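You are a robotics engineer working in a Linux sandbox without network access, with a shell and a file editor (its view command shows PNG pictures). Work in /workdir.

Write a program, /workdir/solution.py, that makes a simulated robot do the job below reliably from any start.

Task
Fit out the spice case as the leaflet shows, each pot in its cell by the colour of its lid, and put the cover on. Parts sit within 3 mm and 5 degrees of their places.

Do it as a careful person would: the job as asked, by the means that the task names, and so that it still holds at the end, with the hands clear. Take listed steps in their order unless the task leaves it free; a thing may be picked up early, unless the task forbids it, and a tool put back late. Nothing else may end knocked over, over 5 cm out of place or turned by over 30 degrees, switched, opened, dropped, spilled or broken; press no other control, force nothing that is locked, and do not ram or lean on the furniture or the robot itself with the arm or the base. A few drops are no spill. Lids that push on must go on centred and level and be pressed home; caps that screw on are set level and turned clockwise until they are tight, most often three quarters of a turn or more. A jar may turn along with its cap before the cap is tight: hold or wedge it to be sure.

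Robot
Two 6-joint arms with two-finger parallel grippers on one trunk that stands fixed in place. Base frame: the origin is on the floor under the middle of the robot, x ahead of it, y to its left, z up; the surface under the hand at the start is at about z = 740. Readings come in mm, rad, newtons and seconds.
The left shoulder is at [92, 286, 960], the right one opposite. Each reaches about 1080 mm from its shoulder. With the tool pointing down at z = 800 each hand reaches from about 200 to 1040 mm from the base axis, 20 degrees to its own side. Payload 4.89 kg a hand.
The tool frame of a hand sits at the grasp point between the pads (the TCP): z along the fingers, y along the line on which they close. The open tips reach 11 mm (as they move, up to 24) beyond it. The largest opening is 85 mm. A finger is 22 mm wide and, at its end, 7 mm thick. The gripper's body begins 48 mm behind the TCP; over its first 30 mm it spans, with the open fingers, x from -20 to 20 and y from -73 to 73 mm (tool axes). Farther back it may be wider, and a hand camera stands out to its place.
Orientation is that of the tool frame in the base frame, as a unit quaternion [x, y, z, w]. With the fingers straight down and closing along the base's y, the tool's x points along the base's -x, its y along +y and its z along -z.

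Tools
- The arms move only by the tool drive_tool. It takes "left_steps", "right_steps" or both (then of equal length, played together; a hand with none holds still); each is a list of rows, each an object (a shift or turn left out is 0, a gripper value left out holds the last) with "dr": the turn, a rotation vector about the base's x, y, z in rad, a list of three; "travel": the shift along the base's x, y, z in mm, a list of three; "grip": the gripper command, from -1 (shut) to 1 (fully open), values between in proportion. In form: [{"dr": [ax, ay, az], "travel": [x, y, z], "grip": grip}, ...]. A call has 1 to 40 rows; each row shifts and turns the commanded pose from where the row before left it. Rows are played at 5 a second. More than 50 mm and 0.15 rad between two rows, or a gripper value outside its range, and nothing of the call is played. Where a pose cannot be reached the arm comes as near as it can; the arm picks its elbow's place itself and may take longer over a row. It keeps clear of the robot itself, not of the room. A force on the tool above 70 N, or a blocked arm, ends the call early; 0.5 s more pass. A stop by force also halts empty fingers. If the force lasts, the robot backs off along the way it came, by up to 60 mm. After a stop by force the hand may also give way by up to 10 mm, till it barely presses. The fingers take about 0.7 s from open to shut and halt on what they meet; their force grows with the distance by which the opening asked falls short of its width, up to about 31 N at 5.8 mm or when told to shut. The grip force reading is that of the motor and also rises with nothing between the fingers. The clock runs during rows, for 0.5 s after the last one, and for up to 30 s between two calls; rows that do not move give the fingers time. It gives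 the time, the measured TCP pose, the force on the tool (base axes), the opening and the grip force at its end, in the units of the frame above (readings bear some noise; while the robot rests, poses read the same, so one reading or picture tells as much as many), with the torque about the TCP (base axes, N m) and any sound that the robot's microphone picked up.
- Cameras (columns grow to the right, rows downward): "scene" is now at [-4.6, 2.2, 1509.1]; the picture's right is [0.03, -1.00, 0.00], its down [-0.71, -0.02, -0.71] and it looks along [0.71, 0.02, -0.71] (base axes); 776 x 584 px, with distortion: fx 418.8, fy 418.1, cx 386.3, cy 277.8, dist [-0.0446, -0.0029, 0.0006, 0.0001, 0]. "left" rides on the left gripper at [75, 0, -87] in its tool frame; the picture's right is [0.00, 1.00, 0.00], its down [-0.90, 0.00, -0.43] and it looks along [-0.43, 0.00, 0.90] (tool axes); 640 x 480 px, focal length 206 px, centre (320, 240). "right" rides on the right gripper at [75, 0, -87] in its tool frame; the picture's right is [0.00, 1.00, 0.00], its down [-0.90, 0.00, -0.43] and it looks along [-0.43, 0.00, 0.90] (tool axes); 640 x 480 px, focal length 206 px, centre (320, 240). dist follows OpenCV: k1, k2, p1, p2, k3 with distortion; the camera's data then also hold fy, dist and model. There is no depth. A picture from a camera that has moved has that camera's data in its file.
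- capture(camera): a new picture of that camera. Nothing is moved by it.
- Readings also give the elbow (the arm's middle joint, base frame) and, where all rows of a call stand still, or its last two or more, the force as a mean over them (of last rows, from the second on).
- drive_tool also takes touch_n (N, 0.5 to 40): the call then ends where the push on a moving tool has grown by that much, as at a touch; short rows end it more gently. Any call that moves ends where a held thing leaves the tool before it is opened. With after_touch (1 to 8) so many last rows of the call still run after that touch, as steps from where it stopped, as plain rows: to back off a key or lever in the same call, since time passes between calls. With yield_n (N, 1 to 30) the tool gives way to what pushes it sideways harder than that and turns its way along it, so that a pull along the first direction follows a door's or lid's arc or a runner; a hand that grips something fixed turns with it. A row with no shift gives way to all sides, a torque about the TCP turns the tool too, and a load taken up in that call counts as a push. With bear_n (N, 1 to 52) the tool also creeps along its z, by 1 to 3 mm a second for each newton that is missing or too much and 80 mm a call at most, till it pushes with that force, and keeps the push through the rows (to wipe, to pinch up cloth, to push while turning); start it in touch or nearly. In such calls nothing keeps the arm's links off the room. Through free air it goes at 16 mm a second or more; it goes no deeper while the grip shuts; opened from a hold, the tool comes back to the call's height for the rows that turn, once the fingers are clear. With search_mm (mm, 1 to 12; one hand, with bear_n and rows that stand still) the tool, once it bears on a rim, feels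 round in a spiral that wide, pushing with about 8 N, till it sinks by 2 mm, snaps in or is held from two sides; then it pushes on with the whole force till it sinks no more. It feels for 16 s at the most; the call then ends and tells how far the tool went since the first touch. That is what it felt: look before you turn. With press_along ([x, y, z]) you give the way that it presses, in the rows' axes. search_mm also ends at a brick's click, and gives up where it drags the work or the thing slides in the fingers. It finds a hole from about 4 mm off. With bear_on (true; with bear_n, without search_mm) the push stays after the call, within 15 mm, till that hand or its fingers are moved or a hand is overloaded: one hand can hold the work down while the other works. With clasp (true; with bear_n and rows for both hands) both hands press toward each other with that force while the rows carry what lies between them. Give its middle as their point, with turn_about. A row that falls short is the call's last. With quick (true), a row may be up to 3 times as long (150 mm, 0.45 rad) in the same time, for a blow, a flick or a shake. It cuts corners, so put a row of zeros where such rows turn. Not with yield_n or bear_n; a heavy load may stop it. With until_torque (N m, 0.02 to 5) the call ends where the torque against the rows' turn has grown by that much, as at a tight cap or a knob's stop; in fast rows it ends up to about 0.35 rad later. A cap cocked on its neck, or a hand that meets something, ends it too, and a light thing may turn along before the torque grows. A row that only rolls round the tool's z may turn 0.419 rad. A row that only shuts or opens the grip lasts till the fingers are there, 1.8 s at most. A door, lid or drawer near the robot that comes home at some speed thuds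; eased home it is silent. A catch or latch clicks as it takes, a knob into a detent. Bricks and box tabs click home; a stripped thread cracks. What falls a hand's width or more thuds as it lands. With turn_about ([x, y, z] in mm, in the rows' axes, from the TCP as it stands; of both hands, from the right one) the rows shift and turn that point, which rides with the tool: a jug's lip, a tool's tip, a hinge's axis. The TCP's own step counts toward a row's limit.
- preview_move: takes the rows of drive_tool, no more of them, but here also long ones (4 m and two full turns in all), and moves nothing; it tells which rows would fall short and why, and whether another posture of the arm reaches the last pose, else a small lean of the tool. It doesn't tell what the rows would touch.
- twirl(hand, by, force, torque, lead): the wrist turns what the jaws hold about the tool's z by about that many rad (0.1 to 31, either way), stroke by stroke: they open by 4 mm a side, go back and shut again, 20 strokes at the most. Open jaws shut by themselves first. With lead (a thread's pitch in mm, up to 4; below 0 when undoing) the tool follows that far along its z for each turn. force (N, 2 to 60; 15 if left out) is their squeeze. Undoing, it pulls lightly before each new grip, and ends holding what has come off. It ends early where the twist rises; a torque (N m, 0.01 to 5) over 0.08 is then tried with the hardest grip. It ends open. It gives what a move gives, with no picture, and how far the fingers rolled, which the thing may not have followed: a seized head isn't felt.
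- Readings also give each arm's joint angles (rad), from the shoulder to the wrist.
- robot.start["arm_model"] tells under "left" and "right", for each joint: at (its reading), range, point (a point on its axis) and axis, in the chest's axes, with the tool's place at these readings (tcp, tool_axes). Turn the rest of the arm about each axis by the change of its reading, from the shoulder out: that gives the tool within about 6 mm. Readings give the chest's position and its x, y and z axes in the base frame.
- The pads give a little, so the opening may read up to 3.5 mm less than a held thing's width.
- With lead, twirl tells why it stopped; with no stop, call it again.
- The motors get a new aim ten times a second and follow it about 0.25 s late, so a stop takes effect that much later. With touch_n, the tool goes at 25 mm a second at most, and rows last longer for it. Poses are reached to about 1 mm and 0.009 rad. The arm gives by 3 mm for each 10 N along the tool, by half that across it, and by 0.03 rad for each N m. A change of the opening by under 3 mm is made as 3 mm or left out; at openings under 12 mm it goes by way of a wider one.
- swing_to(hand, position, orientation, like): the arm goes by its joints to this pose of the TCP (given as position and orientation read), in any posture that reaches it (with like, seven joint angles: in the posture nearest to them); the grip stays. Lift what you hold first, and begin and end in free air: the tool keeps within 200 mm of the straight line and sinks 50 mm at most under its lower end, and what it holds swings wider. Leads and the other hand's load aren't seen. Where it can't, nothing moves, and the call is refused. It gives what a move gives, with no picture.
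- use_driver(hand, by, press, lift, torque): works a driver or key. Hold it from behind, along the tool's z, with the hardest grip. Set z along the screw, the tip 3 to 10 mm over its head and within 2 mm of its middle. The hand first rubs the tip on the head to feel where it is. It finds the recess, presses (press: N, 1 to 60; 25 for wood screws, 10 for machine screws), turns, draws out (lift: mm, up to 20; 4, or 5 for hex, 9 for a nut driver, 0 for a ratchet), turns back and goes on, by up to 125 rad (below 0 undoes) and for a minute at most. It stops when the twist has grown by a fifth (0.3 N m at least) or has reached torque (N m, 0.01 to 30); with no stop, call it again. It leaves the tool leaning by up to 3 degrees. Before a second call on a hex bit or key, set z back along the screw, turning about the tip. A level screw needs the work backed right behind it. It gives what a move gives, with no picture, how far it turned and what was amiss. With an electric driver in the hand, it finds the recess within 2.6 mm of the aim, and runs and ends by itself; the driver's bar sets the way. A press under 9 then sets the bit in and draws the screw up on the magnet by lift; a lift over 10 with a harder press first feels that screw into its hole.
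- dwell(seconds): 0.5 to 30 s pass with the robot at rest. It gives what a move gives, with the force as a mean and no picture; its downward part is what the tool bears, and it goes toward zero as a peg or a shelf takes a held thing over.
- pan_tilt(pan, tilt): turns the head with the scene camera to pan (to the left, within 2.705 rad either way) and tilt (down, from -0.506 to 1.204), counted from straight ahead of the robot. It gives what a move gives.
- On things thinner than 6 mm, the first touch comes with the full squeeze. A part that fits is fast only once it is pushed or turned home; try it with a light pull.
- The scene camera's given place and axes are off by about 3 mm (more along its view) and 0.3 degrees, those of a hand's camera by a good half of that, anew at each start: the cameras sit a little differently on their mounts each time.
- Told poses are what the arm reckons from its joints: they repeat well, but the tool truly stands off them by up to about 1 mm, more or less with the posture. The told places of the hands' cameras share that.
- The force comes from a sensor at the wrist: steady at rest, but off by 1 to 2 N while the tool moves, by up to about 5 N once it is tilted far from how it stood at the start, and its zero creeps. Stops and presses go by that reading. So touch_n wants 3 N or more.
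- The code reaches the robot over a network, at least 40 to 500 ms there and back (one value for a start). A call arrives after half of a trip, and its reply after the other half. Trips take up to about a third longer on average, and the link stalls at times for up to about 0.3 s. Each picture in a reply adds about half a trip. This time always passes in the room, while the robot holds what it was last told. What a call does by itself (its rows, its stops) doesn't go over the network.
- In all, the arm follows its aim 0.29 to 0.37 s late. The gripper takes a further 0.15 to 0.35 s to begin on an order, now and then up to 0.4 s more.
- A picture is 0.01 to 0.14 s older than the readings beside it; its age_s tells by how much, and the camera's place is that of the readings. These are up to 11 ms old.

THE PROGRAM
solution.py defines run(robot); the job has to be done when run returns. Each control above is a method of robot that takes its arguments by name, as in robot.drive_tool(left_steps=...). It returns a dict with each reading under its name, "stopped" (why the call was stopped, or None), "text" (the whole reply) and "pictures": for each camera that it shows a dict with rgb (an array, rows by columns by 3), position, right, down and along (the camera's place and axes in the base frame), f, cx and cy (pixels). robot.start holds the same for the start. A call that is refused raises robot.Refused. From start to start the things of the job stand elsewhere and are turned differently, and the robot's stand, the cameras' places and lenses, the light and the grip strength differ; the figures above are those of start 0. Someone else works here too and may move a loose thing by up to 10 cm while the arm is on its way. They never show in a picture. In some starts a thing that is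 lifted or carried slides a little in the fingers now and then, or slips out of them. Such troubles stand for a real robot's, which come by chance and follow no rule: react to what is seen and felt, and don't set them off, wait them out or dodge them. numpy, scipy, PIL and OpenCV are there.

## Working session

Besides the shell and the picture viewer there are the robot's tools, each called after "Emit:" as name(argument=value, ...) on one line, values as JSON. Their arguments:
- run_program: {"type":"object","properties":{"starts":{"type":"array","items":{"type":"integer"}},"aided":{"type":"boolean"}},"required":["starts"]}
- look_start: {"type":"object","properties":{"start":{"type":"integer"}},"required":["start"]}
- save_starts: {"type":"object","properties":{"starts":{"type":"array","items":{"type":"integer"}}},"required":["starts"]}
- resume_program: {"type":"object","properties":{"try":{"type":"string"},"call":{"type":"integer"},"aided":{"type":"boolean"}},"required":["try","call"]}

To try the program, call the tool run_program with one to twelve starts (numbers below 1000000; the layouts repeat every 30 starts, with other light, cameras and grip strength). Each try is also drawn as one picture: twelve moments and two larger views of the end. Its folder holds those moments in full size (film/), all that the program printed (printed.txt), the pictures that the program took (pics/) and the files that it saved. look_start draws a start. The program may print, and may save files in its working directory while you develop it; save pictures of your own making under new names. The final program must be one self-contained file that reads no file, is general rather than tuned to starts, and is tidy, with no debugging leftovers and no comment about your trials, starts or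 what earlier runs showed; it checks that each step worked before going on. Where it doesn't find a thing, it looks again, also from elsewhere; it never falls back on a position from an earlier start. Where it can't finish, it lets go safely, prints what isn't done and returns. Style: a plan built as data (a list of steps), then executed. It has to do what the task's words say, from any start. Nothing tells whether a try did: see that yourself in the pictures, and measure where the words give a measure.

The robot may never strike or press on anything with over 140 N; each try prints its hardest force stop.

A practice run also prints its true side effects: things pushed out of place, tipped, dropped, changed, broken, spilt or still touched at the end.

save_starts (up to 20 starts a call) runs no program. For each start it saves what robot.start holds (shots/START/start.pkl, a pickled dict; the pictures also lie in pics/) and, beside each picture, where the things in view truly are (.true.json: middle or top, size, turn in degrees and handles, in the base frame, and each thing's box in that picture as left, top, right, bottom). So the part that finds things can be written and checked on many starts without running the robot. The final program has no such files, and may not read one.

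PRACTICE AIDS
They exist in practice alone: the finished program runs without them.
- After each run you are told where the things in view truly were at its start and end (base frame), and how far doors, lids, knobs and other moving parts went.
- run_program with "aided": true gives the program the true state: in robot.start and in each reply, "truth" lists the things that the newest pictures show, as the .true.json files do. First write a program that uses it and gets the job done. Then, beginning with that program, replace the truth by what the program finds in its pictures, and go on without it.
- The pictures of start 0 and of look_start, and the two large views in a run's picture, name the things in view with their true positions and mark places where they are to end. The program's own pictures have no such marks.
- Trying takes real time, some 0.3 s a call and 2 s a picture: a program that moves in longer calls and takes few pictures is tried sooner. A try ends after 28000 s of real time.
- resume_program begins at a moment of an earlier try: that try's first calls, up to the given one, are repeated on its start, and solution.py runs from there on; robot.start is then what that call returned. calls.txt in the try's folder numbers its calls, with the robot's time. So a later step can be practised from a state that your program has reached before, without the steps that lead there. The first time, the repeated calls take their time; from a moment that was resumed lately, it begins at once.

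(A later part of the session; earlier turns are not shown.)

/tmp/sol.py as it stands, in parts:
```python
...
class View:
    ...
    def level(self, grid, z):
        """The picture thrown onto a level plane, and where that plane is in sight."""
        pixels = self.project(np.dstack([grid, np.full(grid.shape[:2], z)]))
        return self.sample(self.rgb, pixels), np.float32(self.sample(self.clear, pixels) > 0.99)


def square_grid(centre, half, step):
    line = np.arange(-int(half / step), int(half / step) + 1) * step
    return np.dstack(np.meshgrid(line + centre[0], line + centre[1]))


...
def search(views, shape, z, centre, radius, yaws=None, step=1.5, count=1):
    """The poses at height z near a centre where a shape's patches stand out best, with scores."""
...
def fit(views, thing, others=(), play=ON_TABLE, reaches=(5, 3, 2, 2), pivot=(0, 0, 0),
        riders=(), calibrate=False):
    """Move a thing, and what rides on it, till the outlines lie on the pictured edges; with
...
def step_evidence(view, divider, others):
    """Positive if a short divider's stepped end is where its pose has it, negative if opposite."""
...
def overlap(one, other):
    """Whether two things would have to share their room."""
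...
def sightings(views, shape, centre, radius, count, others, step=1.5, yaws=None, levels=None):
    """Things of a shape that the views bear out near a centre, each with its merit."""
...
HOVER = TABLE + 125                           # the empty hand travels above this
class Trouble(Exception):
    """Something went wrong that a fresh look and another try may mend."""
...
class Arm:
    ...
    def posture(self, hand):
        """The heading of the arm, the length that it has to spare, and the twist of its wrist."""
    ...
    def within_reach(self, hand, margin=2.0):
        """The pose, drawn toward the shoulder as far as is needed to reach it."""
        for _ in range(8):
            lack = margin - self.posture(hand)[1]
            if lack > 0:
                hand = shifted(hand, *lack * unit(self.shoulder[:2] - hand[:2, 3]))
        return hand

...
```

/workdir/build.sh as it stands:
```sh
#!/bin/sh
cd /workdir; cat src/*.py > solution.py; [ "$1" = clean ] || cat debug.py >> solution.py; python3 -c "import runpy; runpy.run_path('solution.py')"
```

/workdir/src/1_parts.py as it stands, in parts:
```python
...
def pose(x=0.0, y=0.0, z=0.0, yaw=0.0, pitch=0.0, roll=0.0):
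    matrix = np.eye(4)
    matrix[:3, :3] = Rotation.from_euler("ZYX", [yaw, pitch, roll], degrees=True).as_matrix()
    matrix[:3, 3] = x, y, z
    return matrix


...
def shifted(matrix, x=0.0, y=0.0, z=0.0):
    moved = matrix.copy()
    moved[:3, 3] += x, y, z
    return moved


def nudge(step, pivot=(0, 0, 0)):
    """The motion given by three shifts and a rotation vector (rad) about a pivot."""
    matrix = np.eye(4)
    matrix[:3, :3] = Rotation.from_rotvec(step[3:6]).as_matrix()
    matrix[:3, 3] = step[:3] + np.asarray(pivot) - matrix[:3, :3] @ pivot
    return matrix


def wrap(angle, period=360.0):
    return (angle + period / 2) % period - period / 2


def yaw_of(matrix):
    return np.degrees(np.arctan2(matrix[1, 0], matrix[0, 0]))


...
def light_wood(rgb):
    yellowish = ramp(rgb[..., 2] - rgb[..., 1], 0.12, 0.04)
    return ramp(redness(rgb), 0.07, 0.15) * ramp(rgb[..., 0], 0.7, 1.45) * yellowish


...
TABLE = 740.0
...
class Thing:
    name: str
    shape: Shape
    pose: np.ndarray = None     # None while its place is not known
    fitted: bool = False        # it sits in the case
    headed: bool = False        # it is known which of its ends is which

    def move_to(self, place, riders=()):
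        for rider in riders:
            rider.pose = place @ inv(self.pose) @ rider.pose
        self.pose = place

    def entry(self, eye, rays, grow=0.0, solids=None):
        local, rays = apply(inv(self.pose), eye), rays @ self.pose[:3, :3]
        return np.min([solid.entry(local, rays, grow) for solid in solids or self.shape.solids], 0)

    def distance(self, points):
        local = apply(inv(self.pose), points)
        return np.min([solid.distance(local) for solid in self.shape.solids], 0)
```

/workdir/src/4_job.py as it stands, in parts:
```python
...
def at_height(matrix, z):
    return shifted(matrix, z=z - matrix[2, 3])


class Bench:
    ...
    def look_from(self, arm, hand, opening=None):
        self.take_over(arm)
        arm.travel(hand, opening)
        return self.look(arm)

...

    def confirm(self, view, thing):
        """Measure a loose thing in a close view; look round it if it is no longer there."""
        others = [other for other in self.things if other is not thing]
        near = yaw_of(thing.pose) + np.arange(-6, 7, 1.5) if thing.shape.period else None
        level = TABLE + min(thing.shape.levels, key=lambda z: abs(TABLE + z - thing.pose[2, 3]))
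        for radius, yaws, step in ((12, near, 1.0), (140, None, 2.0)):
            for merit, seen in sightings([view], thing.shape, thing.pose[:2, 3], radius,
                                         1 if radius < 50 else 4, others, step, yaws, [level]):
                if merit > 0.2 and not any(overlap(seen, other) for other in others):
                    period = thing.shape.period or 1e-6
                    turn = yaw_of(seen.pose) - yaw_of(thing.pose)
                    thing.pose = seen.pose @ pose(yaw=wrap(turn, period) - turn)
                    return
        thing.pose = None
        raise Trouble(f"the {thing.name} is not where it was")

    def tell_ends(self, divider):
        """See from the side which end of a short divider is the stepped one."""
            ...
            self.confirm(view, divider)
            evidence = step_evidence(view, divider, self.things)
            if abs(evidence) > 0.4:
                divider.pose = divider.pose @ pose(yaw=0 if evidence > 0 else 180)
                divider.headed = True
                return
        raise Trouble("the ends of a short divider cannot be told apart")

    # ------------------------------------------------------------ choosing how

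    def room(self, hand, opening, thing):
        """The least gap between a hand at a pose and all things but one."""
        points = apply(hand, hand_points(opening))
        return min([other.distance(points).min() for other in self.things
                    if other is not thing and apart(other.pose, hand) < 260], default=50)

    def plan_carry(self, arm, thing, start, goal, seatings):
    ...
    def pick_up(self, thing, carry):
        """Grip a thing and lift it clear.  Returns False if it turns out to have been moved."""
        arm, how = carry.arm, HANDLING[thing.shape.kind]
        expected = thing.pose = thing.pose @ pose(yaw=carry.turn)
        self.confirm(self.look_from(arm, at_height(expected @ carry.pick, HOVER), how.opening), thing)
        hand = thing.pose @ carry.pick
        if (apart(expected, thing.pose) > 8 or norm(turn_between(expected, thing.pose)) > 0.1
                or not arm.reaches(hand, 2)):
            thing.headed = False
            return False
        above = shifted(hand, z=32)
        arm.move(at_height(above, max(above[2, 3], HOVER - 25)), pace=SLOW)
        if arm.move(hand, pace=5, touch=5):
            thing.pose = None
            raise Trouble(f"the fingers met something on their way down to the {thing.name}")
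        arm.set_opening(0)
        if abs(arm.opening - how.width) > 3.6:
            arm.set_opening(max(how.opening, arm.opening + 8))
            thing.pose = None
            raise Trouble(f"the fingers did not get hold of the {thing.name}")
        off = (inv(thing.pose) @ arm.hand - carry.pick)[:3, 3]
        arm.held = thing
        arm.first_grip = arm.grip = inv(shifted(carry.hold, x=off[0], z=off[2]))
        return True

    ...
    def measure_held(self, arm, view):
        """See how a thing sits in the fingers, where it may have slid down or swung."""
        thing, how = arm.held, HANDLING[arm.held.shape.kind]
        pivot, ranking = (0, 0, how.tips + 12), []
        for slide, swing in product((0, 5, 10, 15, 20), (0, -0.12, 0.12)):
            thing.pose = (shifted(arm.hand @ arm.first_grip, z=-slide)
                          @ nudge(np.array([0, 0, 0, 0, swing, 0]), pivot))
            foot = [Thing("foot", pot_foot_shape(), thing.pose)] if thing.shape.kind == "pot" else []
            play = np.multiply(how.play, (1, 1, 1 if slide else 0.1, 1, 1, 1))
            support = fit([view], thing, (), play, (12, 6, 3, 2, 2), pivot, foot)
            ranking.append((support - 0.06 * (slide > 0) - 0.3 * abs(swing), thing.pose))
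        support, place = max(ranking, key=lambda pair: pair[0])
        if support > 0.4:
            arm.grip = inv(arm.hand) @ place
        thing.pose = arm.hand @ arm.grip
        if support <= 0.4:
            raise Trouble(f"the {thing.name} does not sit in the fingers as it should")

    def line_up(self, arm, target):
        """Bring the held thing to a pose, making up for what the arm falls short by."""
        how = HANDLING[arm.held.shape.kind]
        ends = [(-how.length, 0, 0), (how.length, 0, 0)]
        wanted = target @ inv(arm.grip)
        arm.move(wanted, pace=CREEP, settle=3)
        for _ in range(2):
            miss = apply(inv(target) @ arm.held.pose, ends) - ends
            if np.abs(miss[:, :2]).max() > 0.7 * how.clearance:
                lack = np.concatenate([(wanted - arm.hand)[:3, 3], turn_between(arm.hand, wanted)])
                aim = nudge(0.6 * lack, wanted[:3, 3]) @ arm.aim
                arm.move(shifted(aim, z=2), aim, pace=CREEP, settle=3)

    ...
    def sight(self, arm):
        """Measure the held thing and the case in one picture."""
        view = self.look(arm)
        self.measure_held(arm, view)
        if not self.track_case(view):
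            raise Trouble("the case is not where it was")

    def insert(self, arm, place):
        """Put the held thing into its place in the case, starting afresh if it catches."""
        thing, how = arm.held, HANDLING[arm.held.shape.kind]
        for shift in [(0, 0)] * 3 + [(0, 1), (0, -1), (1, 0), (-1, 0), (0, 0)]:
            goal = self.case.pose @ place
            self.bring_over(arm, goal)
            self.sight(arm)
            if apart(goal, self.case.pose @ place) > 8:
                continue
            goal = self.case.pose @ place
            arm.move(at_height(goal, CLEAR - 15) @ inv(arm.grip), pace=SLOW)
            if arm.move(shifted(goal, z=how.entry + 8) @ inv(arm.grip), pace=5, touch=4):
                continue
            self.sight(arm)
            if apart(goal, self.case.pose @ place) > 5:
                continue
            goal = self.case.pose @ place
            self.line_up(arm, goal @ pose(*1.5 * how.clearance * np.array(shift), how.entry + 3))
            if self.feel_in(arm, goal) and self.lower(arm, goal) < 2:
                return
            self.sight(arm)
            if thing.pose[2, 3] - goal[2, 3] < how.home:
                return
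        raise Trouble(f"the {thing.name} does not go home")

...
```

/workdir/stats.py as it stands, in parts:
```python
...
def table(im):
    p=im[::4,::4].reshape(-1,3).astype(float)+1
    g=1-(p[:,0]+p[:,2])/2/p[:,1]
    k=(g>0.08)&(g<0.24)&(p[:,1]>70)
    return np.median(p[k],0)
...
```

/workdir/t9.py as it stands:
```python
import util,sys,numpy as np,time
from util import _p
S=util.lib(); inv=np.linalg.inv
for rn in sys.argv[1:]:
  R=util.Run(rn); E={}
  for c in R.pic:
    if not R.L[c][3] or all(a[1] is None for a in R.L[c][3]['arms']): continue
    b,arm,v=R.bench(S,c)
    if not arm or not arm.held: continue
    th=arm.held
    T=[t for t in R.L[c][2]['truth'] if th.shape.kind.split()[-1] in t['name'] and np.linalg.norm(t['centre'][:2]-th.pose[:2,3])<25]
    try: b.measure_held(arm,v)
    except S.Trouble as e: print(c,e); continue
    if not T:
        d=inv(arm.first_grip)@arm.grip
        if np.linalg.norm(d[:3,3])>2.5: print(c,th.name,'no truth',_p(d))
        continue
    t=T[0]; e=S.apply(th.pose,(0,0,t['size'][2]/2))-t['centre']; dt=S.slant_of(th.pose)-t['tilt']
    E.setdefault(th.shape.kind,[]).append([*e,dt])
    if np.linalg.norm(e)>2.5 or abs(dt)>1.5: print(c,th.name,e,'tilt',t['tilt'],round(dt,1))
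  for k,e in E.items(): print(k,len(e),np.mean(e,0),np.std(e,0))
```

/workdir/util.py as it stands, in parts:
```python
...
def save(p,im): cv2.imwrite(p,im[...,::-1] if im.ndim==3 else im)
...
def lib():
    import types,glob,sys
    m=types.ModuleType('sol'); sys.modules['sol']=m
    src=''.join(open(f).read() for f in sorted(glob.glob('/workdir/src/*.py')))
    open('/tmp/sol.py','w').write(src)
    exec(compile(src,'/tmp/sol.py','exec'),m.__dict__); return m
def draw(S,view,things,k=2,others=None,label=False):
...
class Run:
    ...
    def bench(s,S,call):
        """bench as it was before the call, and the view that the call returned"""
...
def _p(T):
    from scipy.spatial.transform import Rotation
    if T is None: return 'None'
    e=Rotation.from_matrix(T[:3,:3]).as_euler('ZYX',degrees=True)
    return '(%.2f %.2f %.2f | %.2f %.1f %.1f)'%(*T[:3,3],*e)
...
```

View /tmp/m.png

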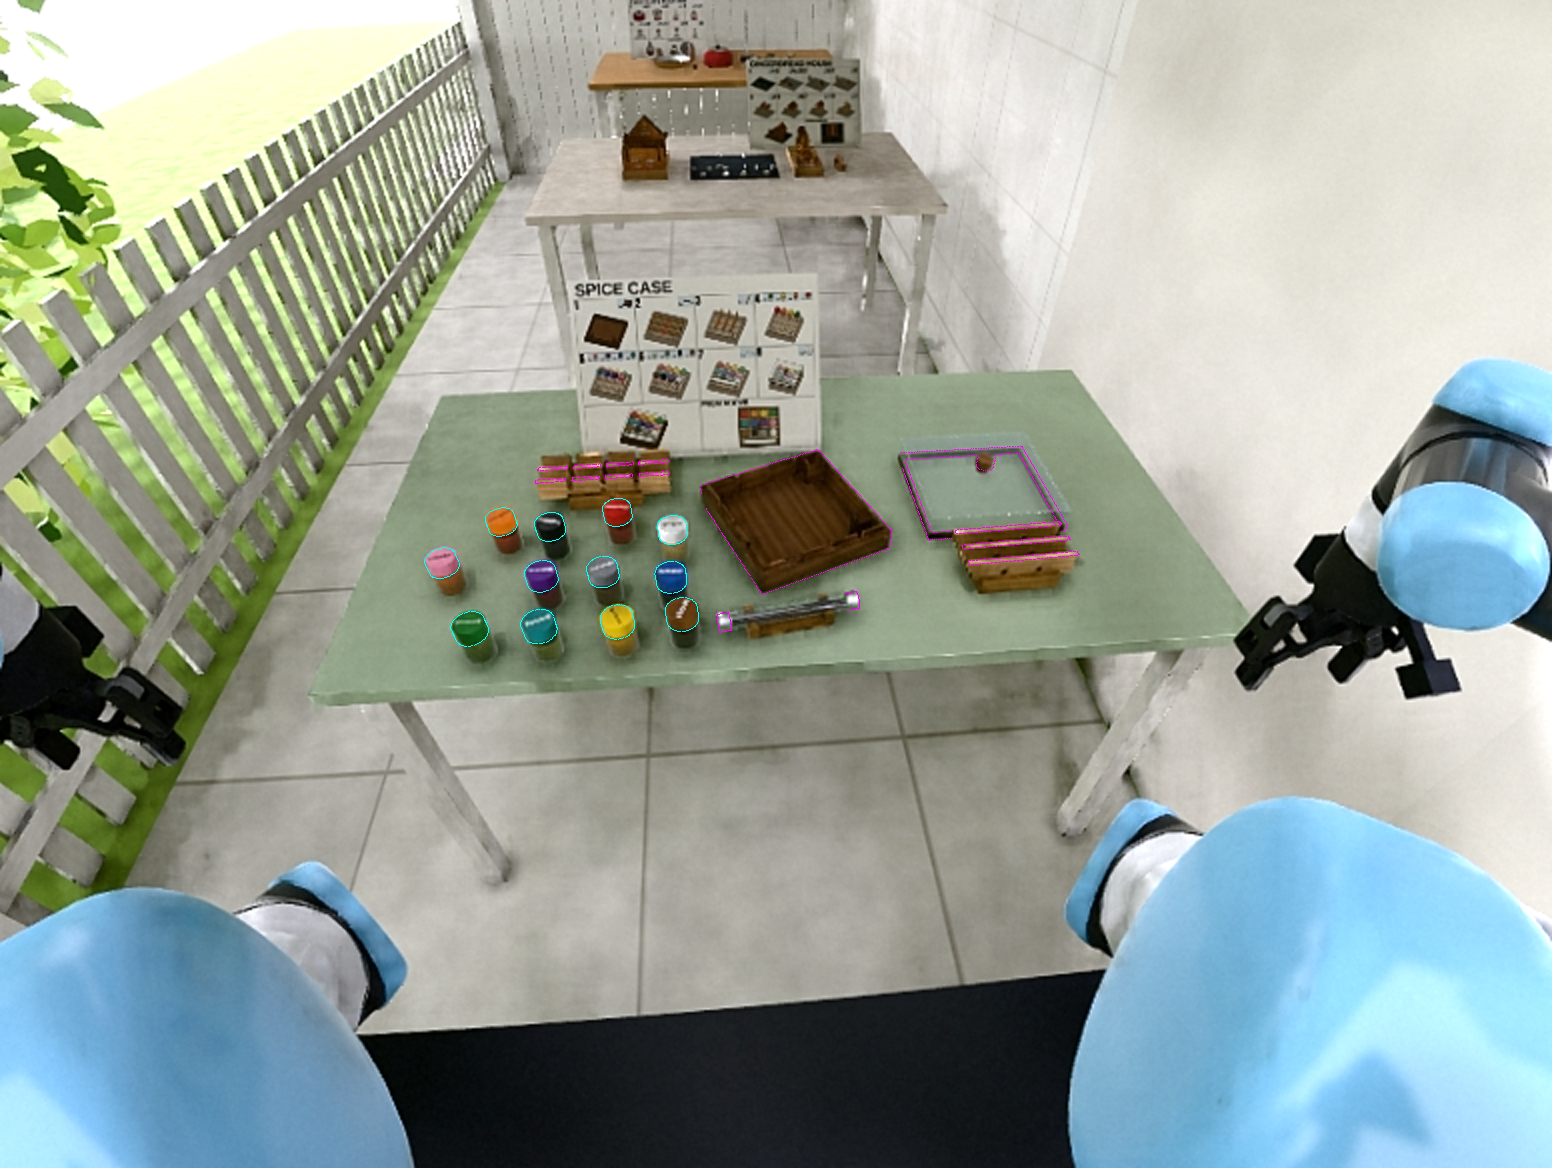

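```bash
cd /workdir && python3 - <<'E'
p='src/4_job.py'; s=open(p).read()
a=s.index('    def confirm'); b=s.index('    # ------------------------------------------------------------ choosing how')
s=s[:a]+'''    def confirm(self, views, thing):
        """Measure a loose thing in close views; look round it if it is no longer there."""
        shape, others = thing.shape, [other for other in self.things if other is not thing]
        near = yaw_of(thing.pose) + np.arange(-6, 7, 1.5) if shape.period else None
        levels = sorted(np.add(TABLE, shape.levels), key=lambda z: abs(z - thing.pose[2, 3]))
        for radius, count, step, yaws in ((12 * len(views), len(views), 1, near), (140, 4, 2, None)):
            for merit, seen in sightings(views, shape, thing.pose[:2, 3], radius, count, others,
                                         step, yaws, levels[:len(views)]):
                if merit > 0.18 and not any(overlap(seen, other) for other in others):
                    turn = yaw_of(seen.pose) - yaw_of(thing.pose)
                    thing.pose = seen.pose @ pose(yaw=wrap(turn, shape.period or 1e-6) - turn)
                    return
        thing.pose = None
        raise Trouble(f"the {thing.name} is not where it was")

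    def inspect(self, thing):
        """See from the side how high a long thing lies, and which end of it is which."""
        arm = min(self.arms, key=lambda arm: norm(arm.shoulder - thing.pose[:3, 3]))
        heading = arm.posture(thing.pose)[0]
        yaw = heading + wrap(yaw_of(thing.pose) + 90 - heading, 180)
        over, views = arm.within_reach(pose(*thing.pose[:2, 3], HOVER, yaw), 15), []
        for back in (50, 0, -140):
            views.append(self.look_from(arm, over @ pose(-back)))
            if len(views) > 1:
                self.confirm(views, thing)
                evidence = 1
                if thing.name == "short divider":
                    evidence = sum(step_evidence(view, thing, self.things) for view in views)
                if abs(evidence) > 0.5:
                    thing.pose = thing.pose @ pose(yaw=0 if evidence > 0 else 180)
                    thing.inspected = True
                    return
        raise Trouble("the ends of a short divider cannot be told apart")

'''+s[b:]
s=s.replace("headed","inspected")
s=s.replace('''            if len(how.turns) == 1 and not thing.inspected:
                self.tell_ends(thing)''','''            if len(thing.shape.levels) > 1 and not thing.inspected:
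                self.inspect(thing)''')
s=s.replace("self.confirm(self.look_from(arm, at_height(expected @ carry.pick, HOVER), how.opening), thing)","self.confirm([self.look_from(arm, at_height(expected @ carry.pick, HOVER), how.opening)], thing)")
s=s.replace('''        pivot, ranking = (0, 0, how.tips + 12), []
''','''        taken, pivot, ranking = arm.hand @ arm.first_grip, (0, 0, how.tips + 12), []
''')
s=s.replace('''            thing.pose = (shifted(arm.hand @ arm.first_grip, z=-slide)
                          @ nudge(np.array([0, 0, 0, 0, swing, 0]), pivot))
''','''            thing.pose = shifted(taken, z=-slide) @ nudge(np.array([0, 0, 0, 0, swing, 0]), pivot)
''')
s=s.replace('''            ranking.append((support - 0.06 * (slide > 0) - 0.3 * abs(swing), thing.pose))
''','''            risen = thing.pose[2, 3] > taken[2, 3] + 2.5
            ranking.append((support - 0.06 * (slide > 0) - 0.3 * abs(swing) - 0.15 * risen, thing.pose))
''')
s=s.replace('''pace=5, touch=4):
                continue
''','''pace=5, touch=4):
                self.allow_for_slide(arm, goal[2, 3] + how.entry)
                continue
''')
s=s.replace('''                return
            self.sight(arm)
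            if thing.pose''','''                return
            self.allow_for_slide(arm, goal[2, 3] + how.entry)
            self.sight(arm)
            if thing.pose''')
s=s.replace('''    def line_up(self''','''    def allow_for_slide(self, arm, top):
        """A held thing that touches down higher than the top beneath it has slid by that much."""
        slide = arm.held.pose[2, 3] - top
        if slide > 2.5:
            arm.held.pose = shifted(arm.held.pose, z=-slide)
            arm.first_grip = arm.grip = inv(arm.hand) @ arm.held.pose

    def line_up(self''')
open(p,'w').write(s)
p='src/1_parts.py'; s=open(p).read()
s=s.replace("    headed: bool = False        # it is known which of its ends is which","    inspected: bool = False     # it is known how high it lies, and which way round")
open(p,'w').write(s)
E
sed -i 's/headed/inspected/g' util.py debug.py; python3 t9.py 10:2; ./build.sh
```

```text
193 short divider [ -8.29 -22.85  89.12] tilt 0 0.2
196 short divider [ -7.77 -22.72  45.51] tilt 0 0.0
417 blue pot [ 0.94 -0.6   2.43] tilt 7 -0.7
422 blue pot [ 0.92 -1.05  2.18] tilt 6 -0.2
540 pink pot [ 1.3  -1.65 -0.47] tilt 2 8.1
582 brown pot [3.5  0.11 0.29] tilt 2 7.1
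long divider 18 [-0.09  0.   -0.15 -0.24] [0.42 0.25 0.28 0.82]
short divider 6 [-2.11 -7.95 22.77  0.  ] [ 4.2  10.49 33.92  0.66]
pot 77 [ 0.62 -0.16  0.46  0.17] [0.83 0.58 0.69 1.28]
```

Emit:
run_program(starts=[1,5], aided=true)

```text
start 1: the program ran to its end; ended at 967 s after 519 calls; force stops 0; side effects: none; picture: runs/011_start1/film.png
truly, at the start (base frame, mm): spice case middle [676.0, -155.0, 766.0], turned -86.0 degrees; long divider middle [763.0, 135.0, 776.0], turned -86.0 degrees; long divider middle [795.0, 138.0, 776.0], turned -86.0 degrees; long divider middle [827.0, 140.0, 776.0], turned -86.0 degrees; short divider middle [470.0, -468.0, 776.0], turned -87.0 degrees; short divider middle [502.0, -466.0, 776.0], turned -87.0 degrees; short divider middle [534.0, -464.0, 776.0], turned -87.0 degrees; paprika pot middle [696.0, 149.0, 773.0], turned 82.0 degrees; saffron pot middle [631.0, 351.0, 773.0], turned -150.0 degrees; turmeric pot middle [469.0, 120.0, 773.0], turned -114.0 degrees; cardamom pot middle [455.0, 282.0, 773.0], turned 2.0 degrees; fennel pot middle [463.0, 195.0, 773.0], turned -86.0 degrees; juniper pot middle [537.0, 17.0, 773.0], turned -179.0 degrees; sumac pot middle [558.0, 198.0, 773.0], turned -98.0 degrees; mace pot middle [533.0, 310.0, 773.0], turned -129.0 degrees; clove pot middle [446.0, 12.0, 773.0], turned 15.0 degrees
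truly, at the end (base frame, mm): spice case middle [676.0, -155.0, 766.0], turned -86.0 degrees; long divider middle [723.0, -151.0, 766.0], turned -86.0 degrees; long divider middle [670.0, -155.0, 766.0], turned -86.0 degrees; long divider middle [617.0, -159.0, 766.0], turned -86.0 degrees; short divider middle [690.0, -101.0, 766.0], turned 4.0 degrees; short divider middle [694.0, -153.0, 766.0], turned 4.0 degrees; short divider middle [698.0, -206.0, 766.0], turned 4.0 degrees; paprika pot middle [743.0, -70.0, 781.0], turned 56.0 degrees; saffron pot middle [747.0, -124.0, 781.0], turned 169.0 degrees; turmeric pot middle [752.0, -175.0, 781.0], turned -110.0 degrees; cardamom pot middle [755.0, -228.0, 781.0], turned 5.0 degrees; fennel pot middle [691.0, -74.0, 781.0], turned -113.0 degrees; juniper pot middle [695.0, -127.0, 781.0], turned 169.0 degrees; sumac pot middle [698.0, -179.0, 781.0], turned -124.0 degrees; mace pot middle [703.0, -232.0, 781.0], turned -124.0 degrees; clove pot middle [639.0, -77.0, 781.0], turned 4.0 degrees

start 5: the program ran to its end; ended at 504 s after 257 calls; force stops 0; side effects: none; picture: runs/011_start5/film.png
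truly, at the start (base frame, mm): spice case middle [848.0, -110.0, 766.0], turned 22.0 degrees; long divider middle [926.0, 188.0, 776.0], turned -89.0 degrees; long divider middle [958.0, 188.0, 776.0], turned -89.0 degrees; long divider middle [990.0, 189.0, 776.0], turned -89.0 degrees; short divider middle [692.0, -424.0, 776.0], turned -88.0 degrees; short divider middle [724.0, -423.0, 776.0], turned -88.0 degrees; short divider middle [756.0, -422.0, 776.0], turned -88.0 degrees; paprika pot middle [836.0, 157.0, 773.0], turned -100.0 degrees; saffron pot middle [829.0, 329.0, 773.0], turned 129.0 degrees; turmeric pot middle [618.0, 142.0, 773.0], turned -153.0 degrees; cardamom pot middle [622.0, 332.0, 773.0], turned 91.0 degrees; fennel pot middle [619.0, 242.0, 773.0], turned -68.0 degrees; juniper pot middle [694.0, 74.0, 773.0], turned -94.0 degrees; sumac pot middle [710.0, 252.0, 773.0], turned -91.0 degrees; mace pot middle [748.0, 397.0, 773.0], turned -77.0 degrees; clove pot middle [625.0, 58.0, 773.0], turned -20.0 degrees
truly, at the end (base frame, mm): spice case middle [852.0, -109.0, 766.0], turned 22.0 degrees; long divider middle [925.0, 188.0, 776.0], turned -89.0 degrees; long divider middle [855.0, -115.0, 766.0], turned 22.0 degrees; long divider middle [835.0, -65.0, 766.0], turned 22.0 degrees; short divider middle [692.0, -424.0, 776.0], turned -88.0 degrees; short divider middle [724.0, -423.0, 776.0], turned -88.0 degrees; short divider middle [756.0, -422.0, 776.0], turned -88.0 degrees; paprika pot middle [836.0, 157.0, 773.0], turned -100.0 degrees; saffron pot middle [829.0, 329.0, 773.0], turned 129.0 degrees; turmeric pot middle [618.0, 142.0, 773.0], turned -153.0 degrees; cardamom pot middle [622.0, 332.0, 773.0], turned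 91.0 degrees; fennel pot middle [619.0, 242.0, 773.0], turned -68.0 degrees; juniper pot middle [694.0, 74.0, 773.0], turned -94.0 degrees; sumac pot middle [710.0, 252.0, 773.0], turned -91.0 degrees; mace pot middle [748.0, 397.0, 773.0], turned -77.0 degrees; clove pot middle [625.0, 58.0, 773.0], turned -20.0 degrees
```

```bash
cd /workdir; python3 sum.py 11 -f
```

```text
== 011_start1
c35 long divider  L gap-0.0 seat[0.3 0.2 0.0|0.2 -0.0 s0.96]
c59 long divider  L gap0.1 seat[-0.2 -0.2 -0.1|0.1 0.0 s0.97]
c84 long divider  L gap0.1 seat[-0.3 0.2 -0.3|0.5 0.0 s0.97]
c109 short divider  R c122 held[-1.6 -0.2 -3.0|-0.4 2.1] f+2 gap-3.1
  c136 TRUTH short divider [ 690. -101.  766.] 4.0 tilt 0  
   .. seat[-0.6 -0.4 0.0|0.4 0.0 s1.00]
c136 short divider  R c148 held[-2.1 -0.2 0.0|-0.4 3.8] c151 held[2.0 0.1 0.1|0.1 -3.5] gap0.8 seat[-0.1 0.1 0.0|0.5 -0.0 s1.00]
c160 short divider  R c175 held[-1.4 -0.2 -5.2|-0.1 1.9] gap16.3
  c181 TRUTH short divider [ 699. -206.  787.] 4.0 tilt 5  
   .. c181 held[1.3 0.1 5.3|0.0 -2.8] c184 held[-2.0 -0.1 0.0|-0.1 3.7] gap21.4 c194 held[1.7 -0.0 0.1|-0.0 -3.2] c197 held[-2.1 -0.1 0.1|-0.1 3.9] c200 held[2.1 0.1 0.1|0.1 -3.8] f+2 gap6.3 c212 held[-2.5 -0.0 0.1|-0.1 4.8] c215 held[2.3 0.0 0.1|0.1 -4.5] f+2 gap1.8 seat[-0.7 0.2 0.2|0.2 -0.0 s1.00]
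c226 red pot  L gap1.0 seat[0.4 -0.2 -0.5|-0.1 -0.0 s0.66]
c245 orange pot  L gap0.6 seat[0.4 -0.4 1.3|-0.1 0.1 s0.81]
c263 yellow pot  R gap0.5 seat[0.8 -0.3 1.9|-0.1 0.1 s0.76]
c280 green pot  R gap0.5 seat[-0.4 -0.4 1.6|-0.2 -0.1 s0.74]
c296 teal pot  L gap0.5 seat[0.8 0.1 -0.2|0.1 0.1 s0.93]
c314 blue pot  L gap0.7 seat[0.4 0.1 -0.1|0.1 -0.0 s0.83]
c331 purple pot  L gap0.7 seat[-0.2 0.6 0.6|-0.2 -0.0 s0.74]
c347 pink pot  R gap0.6 seat[0.5 -0.3 1.7|-0.1 0.0 s0.89]
c366 brown pot  L gap-0.0 seat[-0.2 1.2 1.3|-0.1 0.0 s0.50]
c384 black pot  L gap0.8 seat[0.9 -0.2 -0.2|0.0 -0.0 s0.60]
c402 grey pot  L gap1.1 seat[-0.2 0.3 1.6|-0.1 0.0 s0.86]
c420 white pot  L gap0.7 seat[-0.1 0.7 1.6|-0.1 -0.0 s0.95]
c437 tube  L MOVED
  c TROUBLE the tube is not where it was  
   ..
c466 tube  L MOVED
  c TROUBLE the tube is not where it was  
   ..
c494 tube  L
  c TROUBLE the fingers met something on their way down to the tube  
   ..
  c519 END real 889 cpu 77 seated 18 [c519 p143 t967] END
   ..
== 011_start5
  c35 long divider None [0.28, 0.25, 0.23, 0.23, 0.17, 0.17, 0.15, 0.06]  
c35 long divider  L(tilt -15,8) relay c47 held[-0.1 0.0 -2.5|-0.4 0.2] gap0.1 R
  c61 TRUTH long divider [831. -69. 849.] 21.0 tilt 0  
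   .. c61 held[1.5 0.1 0.0|-0.1 -2.1]
  c64 TRUTH long divider [831. -68. 813.] 21.0 tilt 2  
   .. gap21.8
  c72 TRUTH long divider [829. -68. 784.] 22.0 tilt 10  
   .. c72 held[-4.3 0.0 -3.3|-0.0 9.6] gap-0.1 seat[0.2 -0.1 0.2|-0.1 0.0 s0.97]
c88 long divider 
  c TROUBLE the long divider is not where it was  
   ..
  c108 long divider None [0.24, 0.24, 0.23, 0.18, 0.17]  
   ..
  c108 long divider None [0.24, 0.24, 0.23, 0.18, 0.17]  
   ..
c108 long divider 
  c TROUBLE no long divider is in sight  
   ..
  c123 long divider None [0.32, 0.25, 0.24, 0.23, 0.17]  
   ..
c123 long divider  L(tilt -20,0) gap13.8 c146 held[3.0 0.3 0.3|0.0 -7.4] f+7X c166 held[-3.3 0.2 0.5|0.1 9.9] c166 case[3.3 -0.7|-0.0 s0.94] gap14.0 c180 held[-10.7 0.1 2.0|0.1 7.7]
  c183 TRUTH long divider [ 861. -113.  853.] 22.0 tilt 0  
   ..
  c186 TRUTH long divider [ 861. -112.  817.] 22.0 tilt 0  
   .. c186 held[2.9 -0.2 -1.4|-0.2 -0.0] gap13.4
  c194 TRUTH long divider [ 858. -113.  780.] 22.0 tilt 8  
   .. c194 held[6.3 0.2 0.5|-0.1 -7.5] f+2 gap-0.6 seat[-0.5 -0.2 0.1|-0.0 0.0 s0.97]
c212 long divider 
  c TROUBLE no long divider is in sight  
   ..
  c227 long divider None [0.26, 0.24, 0.23]  
   ..
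c227 long divider 
  c TROUBLE no long divider is in sight  
   ..
  c242 long divider None [0.24, 0.24, 0.23]  
   ..
c242 long divider 
  c TROUBLE no long divider is in sight  
   ..
  c257 long divider None [0.24, 0.24, 0.23, 0.07]  
   ..
  c257 END real 527 cpu 116 seated 2 [c257 p82 t504] END 
   ..
```

```bash
cd /workdir && grep -hE "felt|picked" runs/011_start5/printed.txt | cut -c1-190;  grep -hE "felt" runs/011_start1/printed.txt | cut -c1-190; grep -E "\]     long" runs/011_start5/printed.txt | cut -c1-120;  grep -E "tube" runs/011_start1/printed.txt | cut -c1-170; python3 - <<'E'
import util
R=util.Run('11:1'); print([c for c in R.pic if 436<c<470])
R=util.Run('11:5'); print([c for c in R.pic if 20<c<110])
for c in range(139,147):
    r=R.L[c][2]; print(c,[(t['centre'],t['foot_top_z']) for t in r['truth'] if t['name']=='long divider' and t['centre'][2]>777],r.get('left_wrist_force'),r.get('left_moment'))
E
```

```text
[c44 p19 t101]   picked True 7.9 23.6
[c58 p21 t132]   picked True 7.9 23.6
[c70 p23 t154]   felt 0 True (-0.40 -0.65 21.76 | 0.35 0.4 0.1) 0.7/0.03 1.2/0.12 1.7/0.09
[c84 p26 t173]   felt 0 True (0.52 -0.11 22.05 | 0.01 -0.1 -0.0) 0.9/-0.02 1.3/0.01 0.8/0.04
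[c132 p46 t280]   picked True 7.9 23.8
[c144 p48 t302]   felt 0 True (-0.12 0.72 22.45 | 0.06 -0.3 -0.0) 0.6/0.00 -0.4/-0.02 0.6/-0.01
[c165 p51 t338]   felt 7 False (-1.71 4.65 19.03 | 0.24 0.1 -0.1) 0.0/-0.04 1.4/0.14 1.4/0.09 2.2/0.10 3.4/-0.01 5.3/0.12 6.7/0.15 8.6/0.14 11.3/0.10 13.2/0.14
[c178 p54 t357]   felt 0 True (0.41 0.06 22.93 | 0.02 -0.2 -0.1) -0.4/0.01 -0.3/-0.05 1.5/0.05
[c192 p57 t377]   felt 0 True (-0.16 0.69 22.65 | 0.08 0.1 0.0) 0.2/0.09 -0.1/0.09 1.7/0.01
[c208 p60 t401]   felt 2 True (1.43 -0.67 19.46 | -0.13 0.3 -0.3) 0.8/0.05 0.2/-0.03 2.4/0.13 1.8/0.14 0.7/-0.02
[c55 p21 t122]   felt 0 True (0.48 0.12 22.48 | -0.05 0.1 0.0) 0.2/-0.00 0.4/0.01 0.2/0.10
[c80 p27 t166]   felt 0 True (-0.39 0.01 22.23 | -0.02 0.2 -0.1) 0.4/-0.00 1.4/-0.06 0.3/-0.06
[c105 p33 t210]   felt 0 True (-0.61 -0.13 21.85 | 0.05 0.1 -0.0) -0.4/-0.16 -0.3/-0.15 0.1/-0.07
[c132 p39 t260]   felt 2 True (-2.02 -0.12 18.47 | -0.06 0.1 -0.2) 0.8/-0.07 2.4/-0.08 3.1/-0.15 1.3/-0.06
[c156 p45 t304]   felt 0 True (-0.08 0.04 22.15 | -0.01 -0.0 -0.0) 0.4/-0.09 0.7/0.01
[c179 p51 t344]   felt 0 True (0.41 0.12 22.41 | -0.10 -0.2 -0.1) 0.6/-0.09 0.1/-0.14
[c192 p54 t364]   felt 0 True (0.57 -0.13 21.92 | -0.05 0.1 -0.1) 0.1/-0.13 0.5/-0.02
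[c207 p57 t387]   felt 2 True (-1.85 0.60 18.86 | -0.14 0.0 0.0) 0.9/0.04 3.4/-0.19 4.0/-0.16 0.7/0.08
[c222 p60 t412]   felt 2 True (-2.03 0.35 18.52 | 0.04 0.0 -0.2) -0.3/-0.01 3.0/-0.22 3.3/-0.34 -0.9/-0.02
[c35 p16 t69]     long divider (957.20 187.00 757.95 | 90.75 0.0 -0.0) [0.28, 0.25, 0.23, 0.23, 0.17, 0.17, 0.15, 0.06]
[c35 p16 t69]     long divider (980.08 210.95 739.39 | 90.70 -0.0 -0.0) [0.28, 0.25, 0.23, 0.23, 0.17, 0.17, 0.15, 0.06]
[c35 p16 t69]     long divider None [0.28, 0.25, 0.23, 0.23, 0.17, 0.17, 0.15, 0.06]
[c108 p36 t210]     long divider None [0.24, 0.24, 0.23, 0.18, 0.17]
[c108 p36 t210]     long divider None [0.24, 0.24, 0.23, 0.18, 0.17]
[c123 p43 t248]     long divider (957.23 187.05 757.63 | 90.81 -0.0 -0.0) [0.32, 0.25, 0.24, 0.23, 0.17]
[c123 p43 t248]     long divider None [0.32, 0.25, 0.24, 0.23, 0.17]
[c227 p68 t427]     long divider None [0.26, 0.24, 0.23]
[c242 p75 t466]     long divider None [0.24, 0.24, 0.23]
[c257 p82 t504]     long divider None [0.24, 0.24, 0.23, 0.07]
[c35 p16 t71]     tube (445.48 -182.10 738.97 | 91.83 -0.0 0.0) [0.23]
[c437 p109 t804] STEP tube (0.00 -79.50 38.00 | 0.00 0.0 0.0)
[c442 p111 t814]   confirm tube (446.05 -182.76 738.51 | 91.32 0.0 0.0) moved (-0.68 -0.55 -0.46 | -0.51 0.0 -0.0) [0.24]
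[c445 p112 t822]   confirm tube (409.30 -316.98 740.00 | -90.73 0.0 -0.0) moved (133.33 -39.85 1.49 | -2.05 0.0 -0.0) [0.22, 0.12]
[c450 p114 t831]   ! confirm the tube is not where it was sup 0.11
[c450 p114 t831]   ! carry_out the tube is not where it was sup 0.11
TROUBLE the tube is not where it was
[c466 p121 t856]     tube (443.74 -182.55 739.19 | 90.66 0.0 0.0) [0.18]
[c466 p121 t856] STEP tube (0.00 -79.50 38.00 | 0.00 0.0 0.0)
[c470 p123 t871]   confirm tube (445.76 -182.45 738.94 | 91.34 -0.0 0.0) moved (0.07 -2.02 -0.25 | 0.68 -0.0 -0.0) [0.22]
[c473 p124 t879]   confirm tube (409.43 -316.52 740.00 | -90.64 0.0 -0.0) moved (133.19 -39.45 1.06 | -1.98 -0.0 0.0) [0.21]
[c478 p126 t888]   ! confirm the tube is not where it was sup 0.13
[c478 p126 t888]   ! carry_out the tube is not where it was sup 0.13
TROUBLE the tube is not where it was
[c494 p133 t914]     tube (443.30 -182.34 739.42 | 90.62 0.0 0.0) [0.17]
[c494 p133 t914] STEP tube (0.00 -79.50 38.00 | 0.00 0.0 0.0)
[c498 p135 t930]   confirm tube (445.74 -182.30 739.02 | 91.39 -0.0 0.0) moved (0.02 -2.43 -0.39 | 0.76 -0.0 -0.0) [0.25]
[c501 p136 t938]   confirm tube (445.50 -182.07 739.43 | -88.76 0.0 -0.0) moved (-0.23 -0.23 0.41 | -0.15 0.0 -0.0) [0.31]
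[c503 p136 t944]   ! pick_up the fingers met something on their way down to the tube sup 0.74
[c503 p136 t944]   ! carry_out the fingers met something on their way down to the tube sup 0.74
TROUBLE the fingers met something on their way down to the tube
[c519 p143 t967]     tube (444.71 -182.63 739.26 | 90.35 0.0 0.0) [0.17]
[437, 440, 442, 445, 448, 450, 453, 455, 457, 460, 462, 464, 466, 468]
[22, 24, 26, 29, 31, 33, 35, 37, 39, 41, 47, 55, 61, 64, 72, 75, 78, 88, 91, 93, 95, 97, 99, 102, 104, 106, 108]
139 [([850.0, -113.0, 813.0], [794.0, 832.0])] [1.4, -0.1, 0.0] [0.03, 0.22, 0.05]
140 [([850.0, -115.0, 813.0], [794.0, 832.0])] [1.2, 0.5, -0.4] [-0.06, 0.18, 0.01]
141 [([851.0, -115.0, 813.0], [794.0, 832.0])] [0.9, -0.1, -0.3] [0.03, 0.15, 0.03]
142 [([851.0, -115.0, 805.0], [786.0, 824.0])] [0.7, 0.0, 0.3] [0.02, 0.15, 0.03]
143 [([851.0, -115.0, 797.0], [778.0, 816.0])] [1.1, -0.3, -0.7] [0.08, 0.15, 0.04]
144 [([851.0, -115.0, 789.0], [765.0, 812.0])] [1.4, -0.3, 0.3] [0.07, 0.15, 0.04]
145 [([851.0, -115.0, 780.0], [748.0, 812.0])] [0.7, 0.1, 1.1] [0.05, 0.01, 0.04]
146 [([851.0, -115.0, 780.0], [748.0, 812.0])] None None
```

```bash
cd /workdir && cat > t10.py <<'E'
import util,sys,numpy as np,time,cv2
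from util import _p
S=util.lib(); inv=np.linalg.inv
R=util.Run('11:5'); b,_,_=R.bench(S,227)
V=[R.bench(S,c)[2] for c in R.pic if 212<c<=227]
sh=b.parts[0].shape
for z in (758,740):
  for sc,p in S.search(V,sh,z,b.table.pose[:2,3],680,None,3,4):
    t=S.Thing('x',sh,p); print(round(sc,2),_p(p),round(S.fit(V,t,[b.case],reaches=(3,2,2)),2))
g=S.square_grid((940,188),140,1); A=[];B=[]
for v in V[:4]+V[-1:]:
    rgb,seen=v.level(g,794); A.append(np.clip(rgb*[140,155,130],0,255)); B.append(np.dstack([S.light_wood(rgb)*255]*3))
R=util.Run('11:1'); C=[]
for c in (440,442,445,501):
    b,arm,v=R.bench(S,c); C.append(cv2.resize(util.draw(S,v,b.things,k=2),(700,525),interpolation=cv2.INTER_AREA))
util.save('/tmp/m.png',np.vstack([np.hstack(A),np.hstack(B),np.hstack(C[:2]),np.hstack(C[2:])]).astype('uint8'))
E
python3 t10.py
```

```text
0.43 (724.54 -449.32 758.00 | 92.00 0.0 0.0) 0.61
0.4 (754.54 -389.32 758.00 | 92.00 0.0 0.0) 0.61
0.39 (691.54 -449.32 758.00 | 92.00 0.0 0.0) 0.59
0.35 (721.54 -368.32 758.00 | 92.00 0.0 0.0) 0.47
0.17 (730.54 -437.32 740.00 | 92.00 0.0 0.0) 0.32
0.16 (766.54 -455.32 740.00 | 92.00 0.0 0.0) 0.31
0.15 (697.54 -440.32 740.00 | 94.00 0.0 0.0) 0.3
0.14 (763.54 -374.32 740.00 | 90.00 0.0 0.0) 0.3Traceback (most recent call last):
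  File "/workdir/t10.py", line 16, in <module>
    util.save('/tmp/m.png',np.vstack([np.hstack(A),np.hstack(B),np.hstack(C[:2]),np.hstack(C[2:])]).astype('uint8'))
                           ~~~~~~~~~^^^^^^^^^^^^^^^^^^^^^^^^^^^^^^^^^^^^^^^^^^^^^^^^^^^^^^^^^^^^^^^
    return _nx.concatenate(arrs, 0, dtype=dtype, casting=casting)
           ~~~~~~~~~~~~~~~^^^^^^^^^^^^^^^^^^^^^^^^^^^^^^^^^^^^^^^
ValueError: all the input array dimensions except for the concatenation axis must match exactly, but along dimension 1, the array at index 0 has size 1405 and the array at index 2 has size 1400
```

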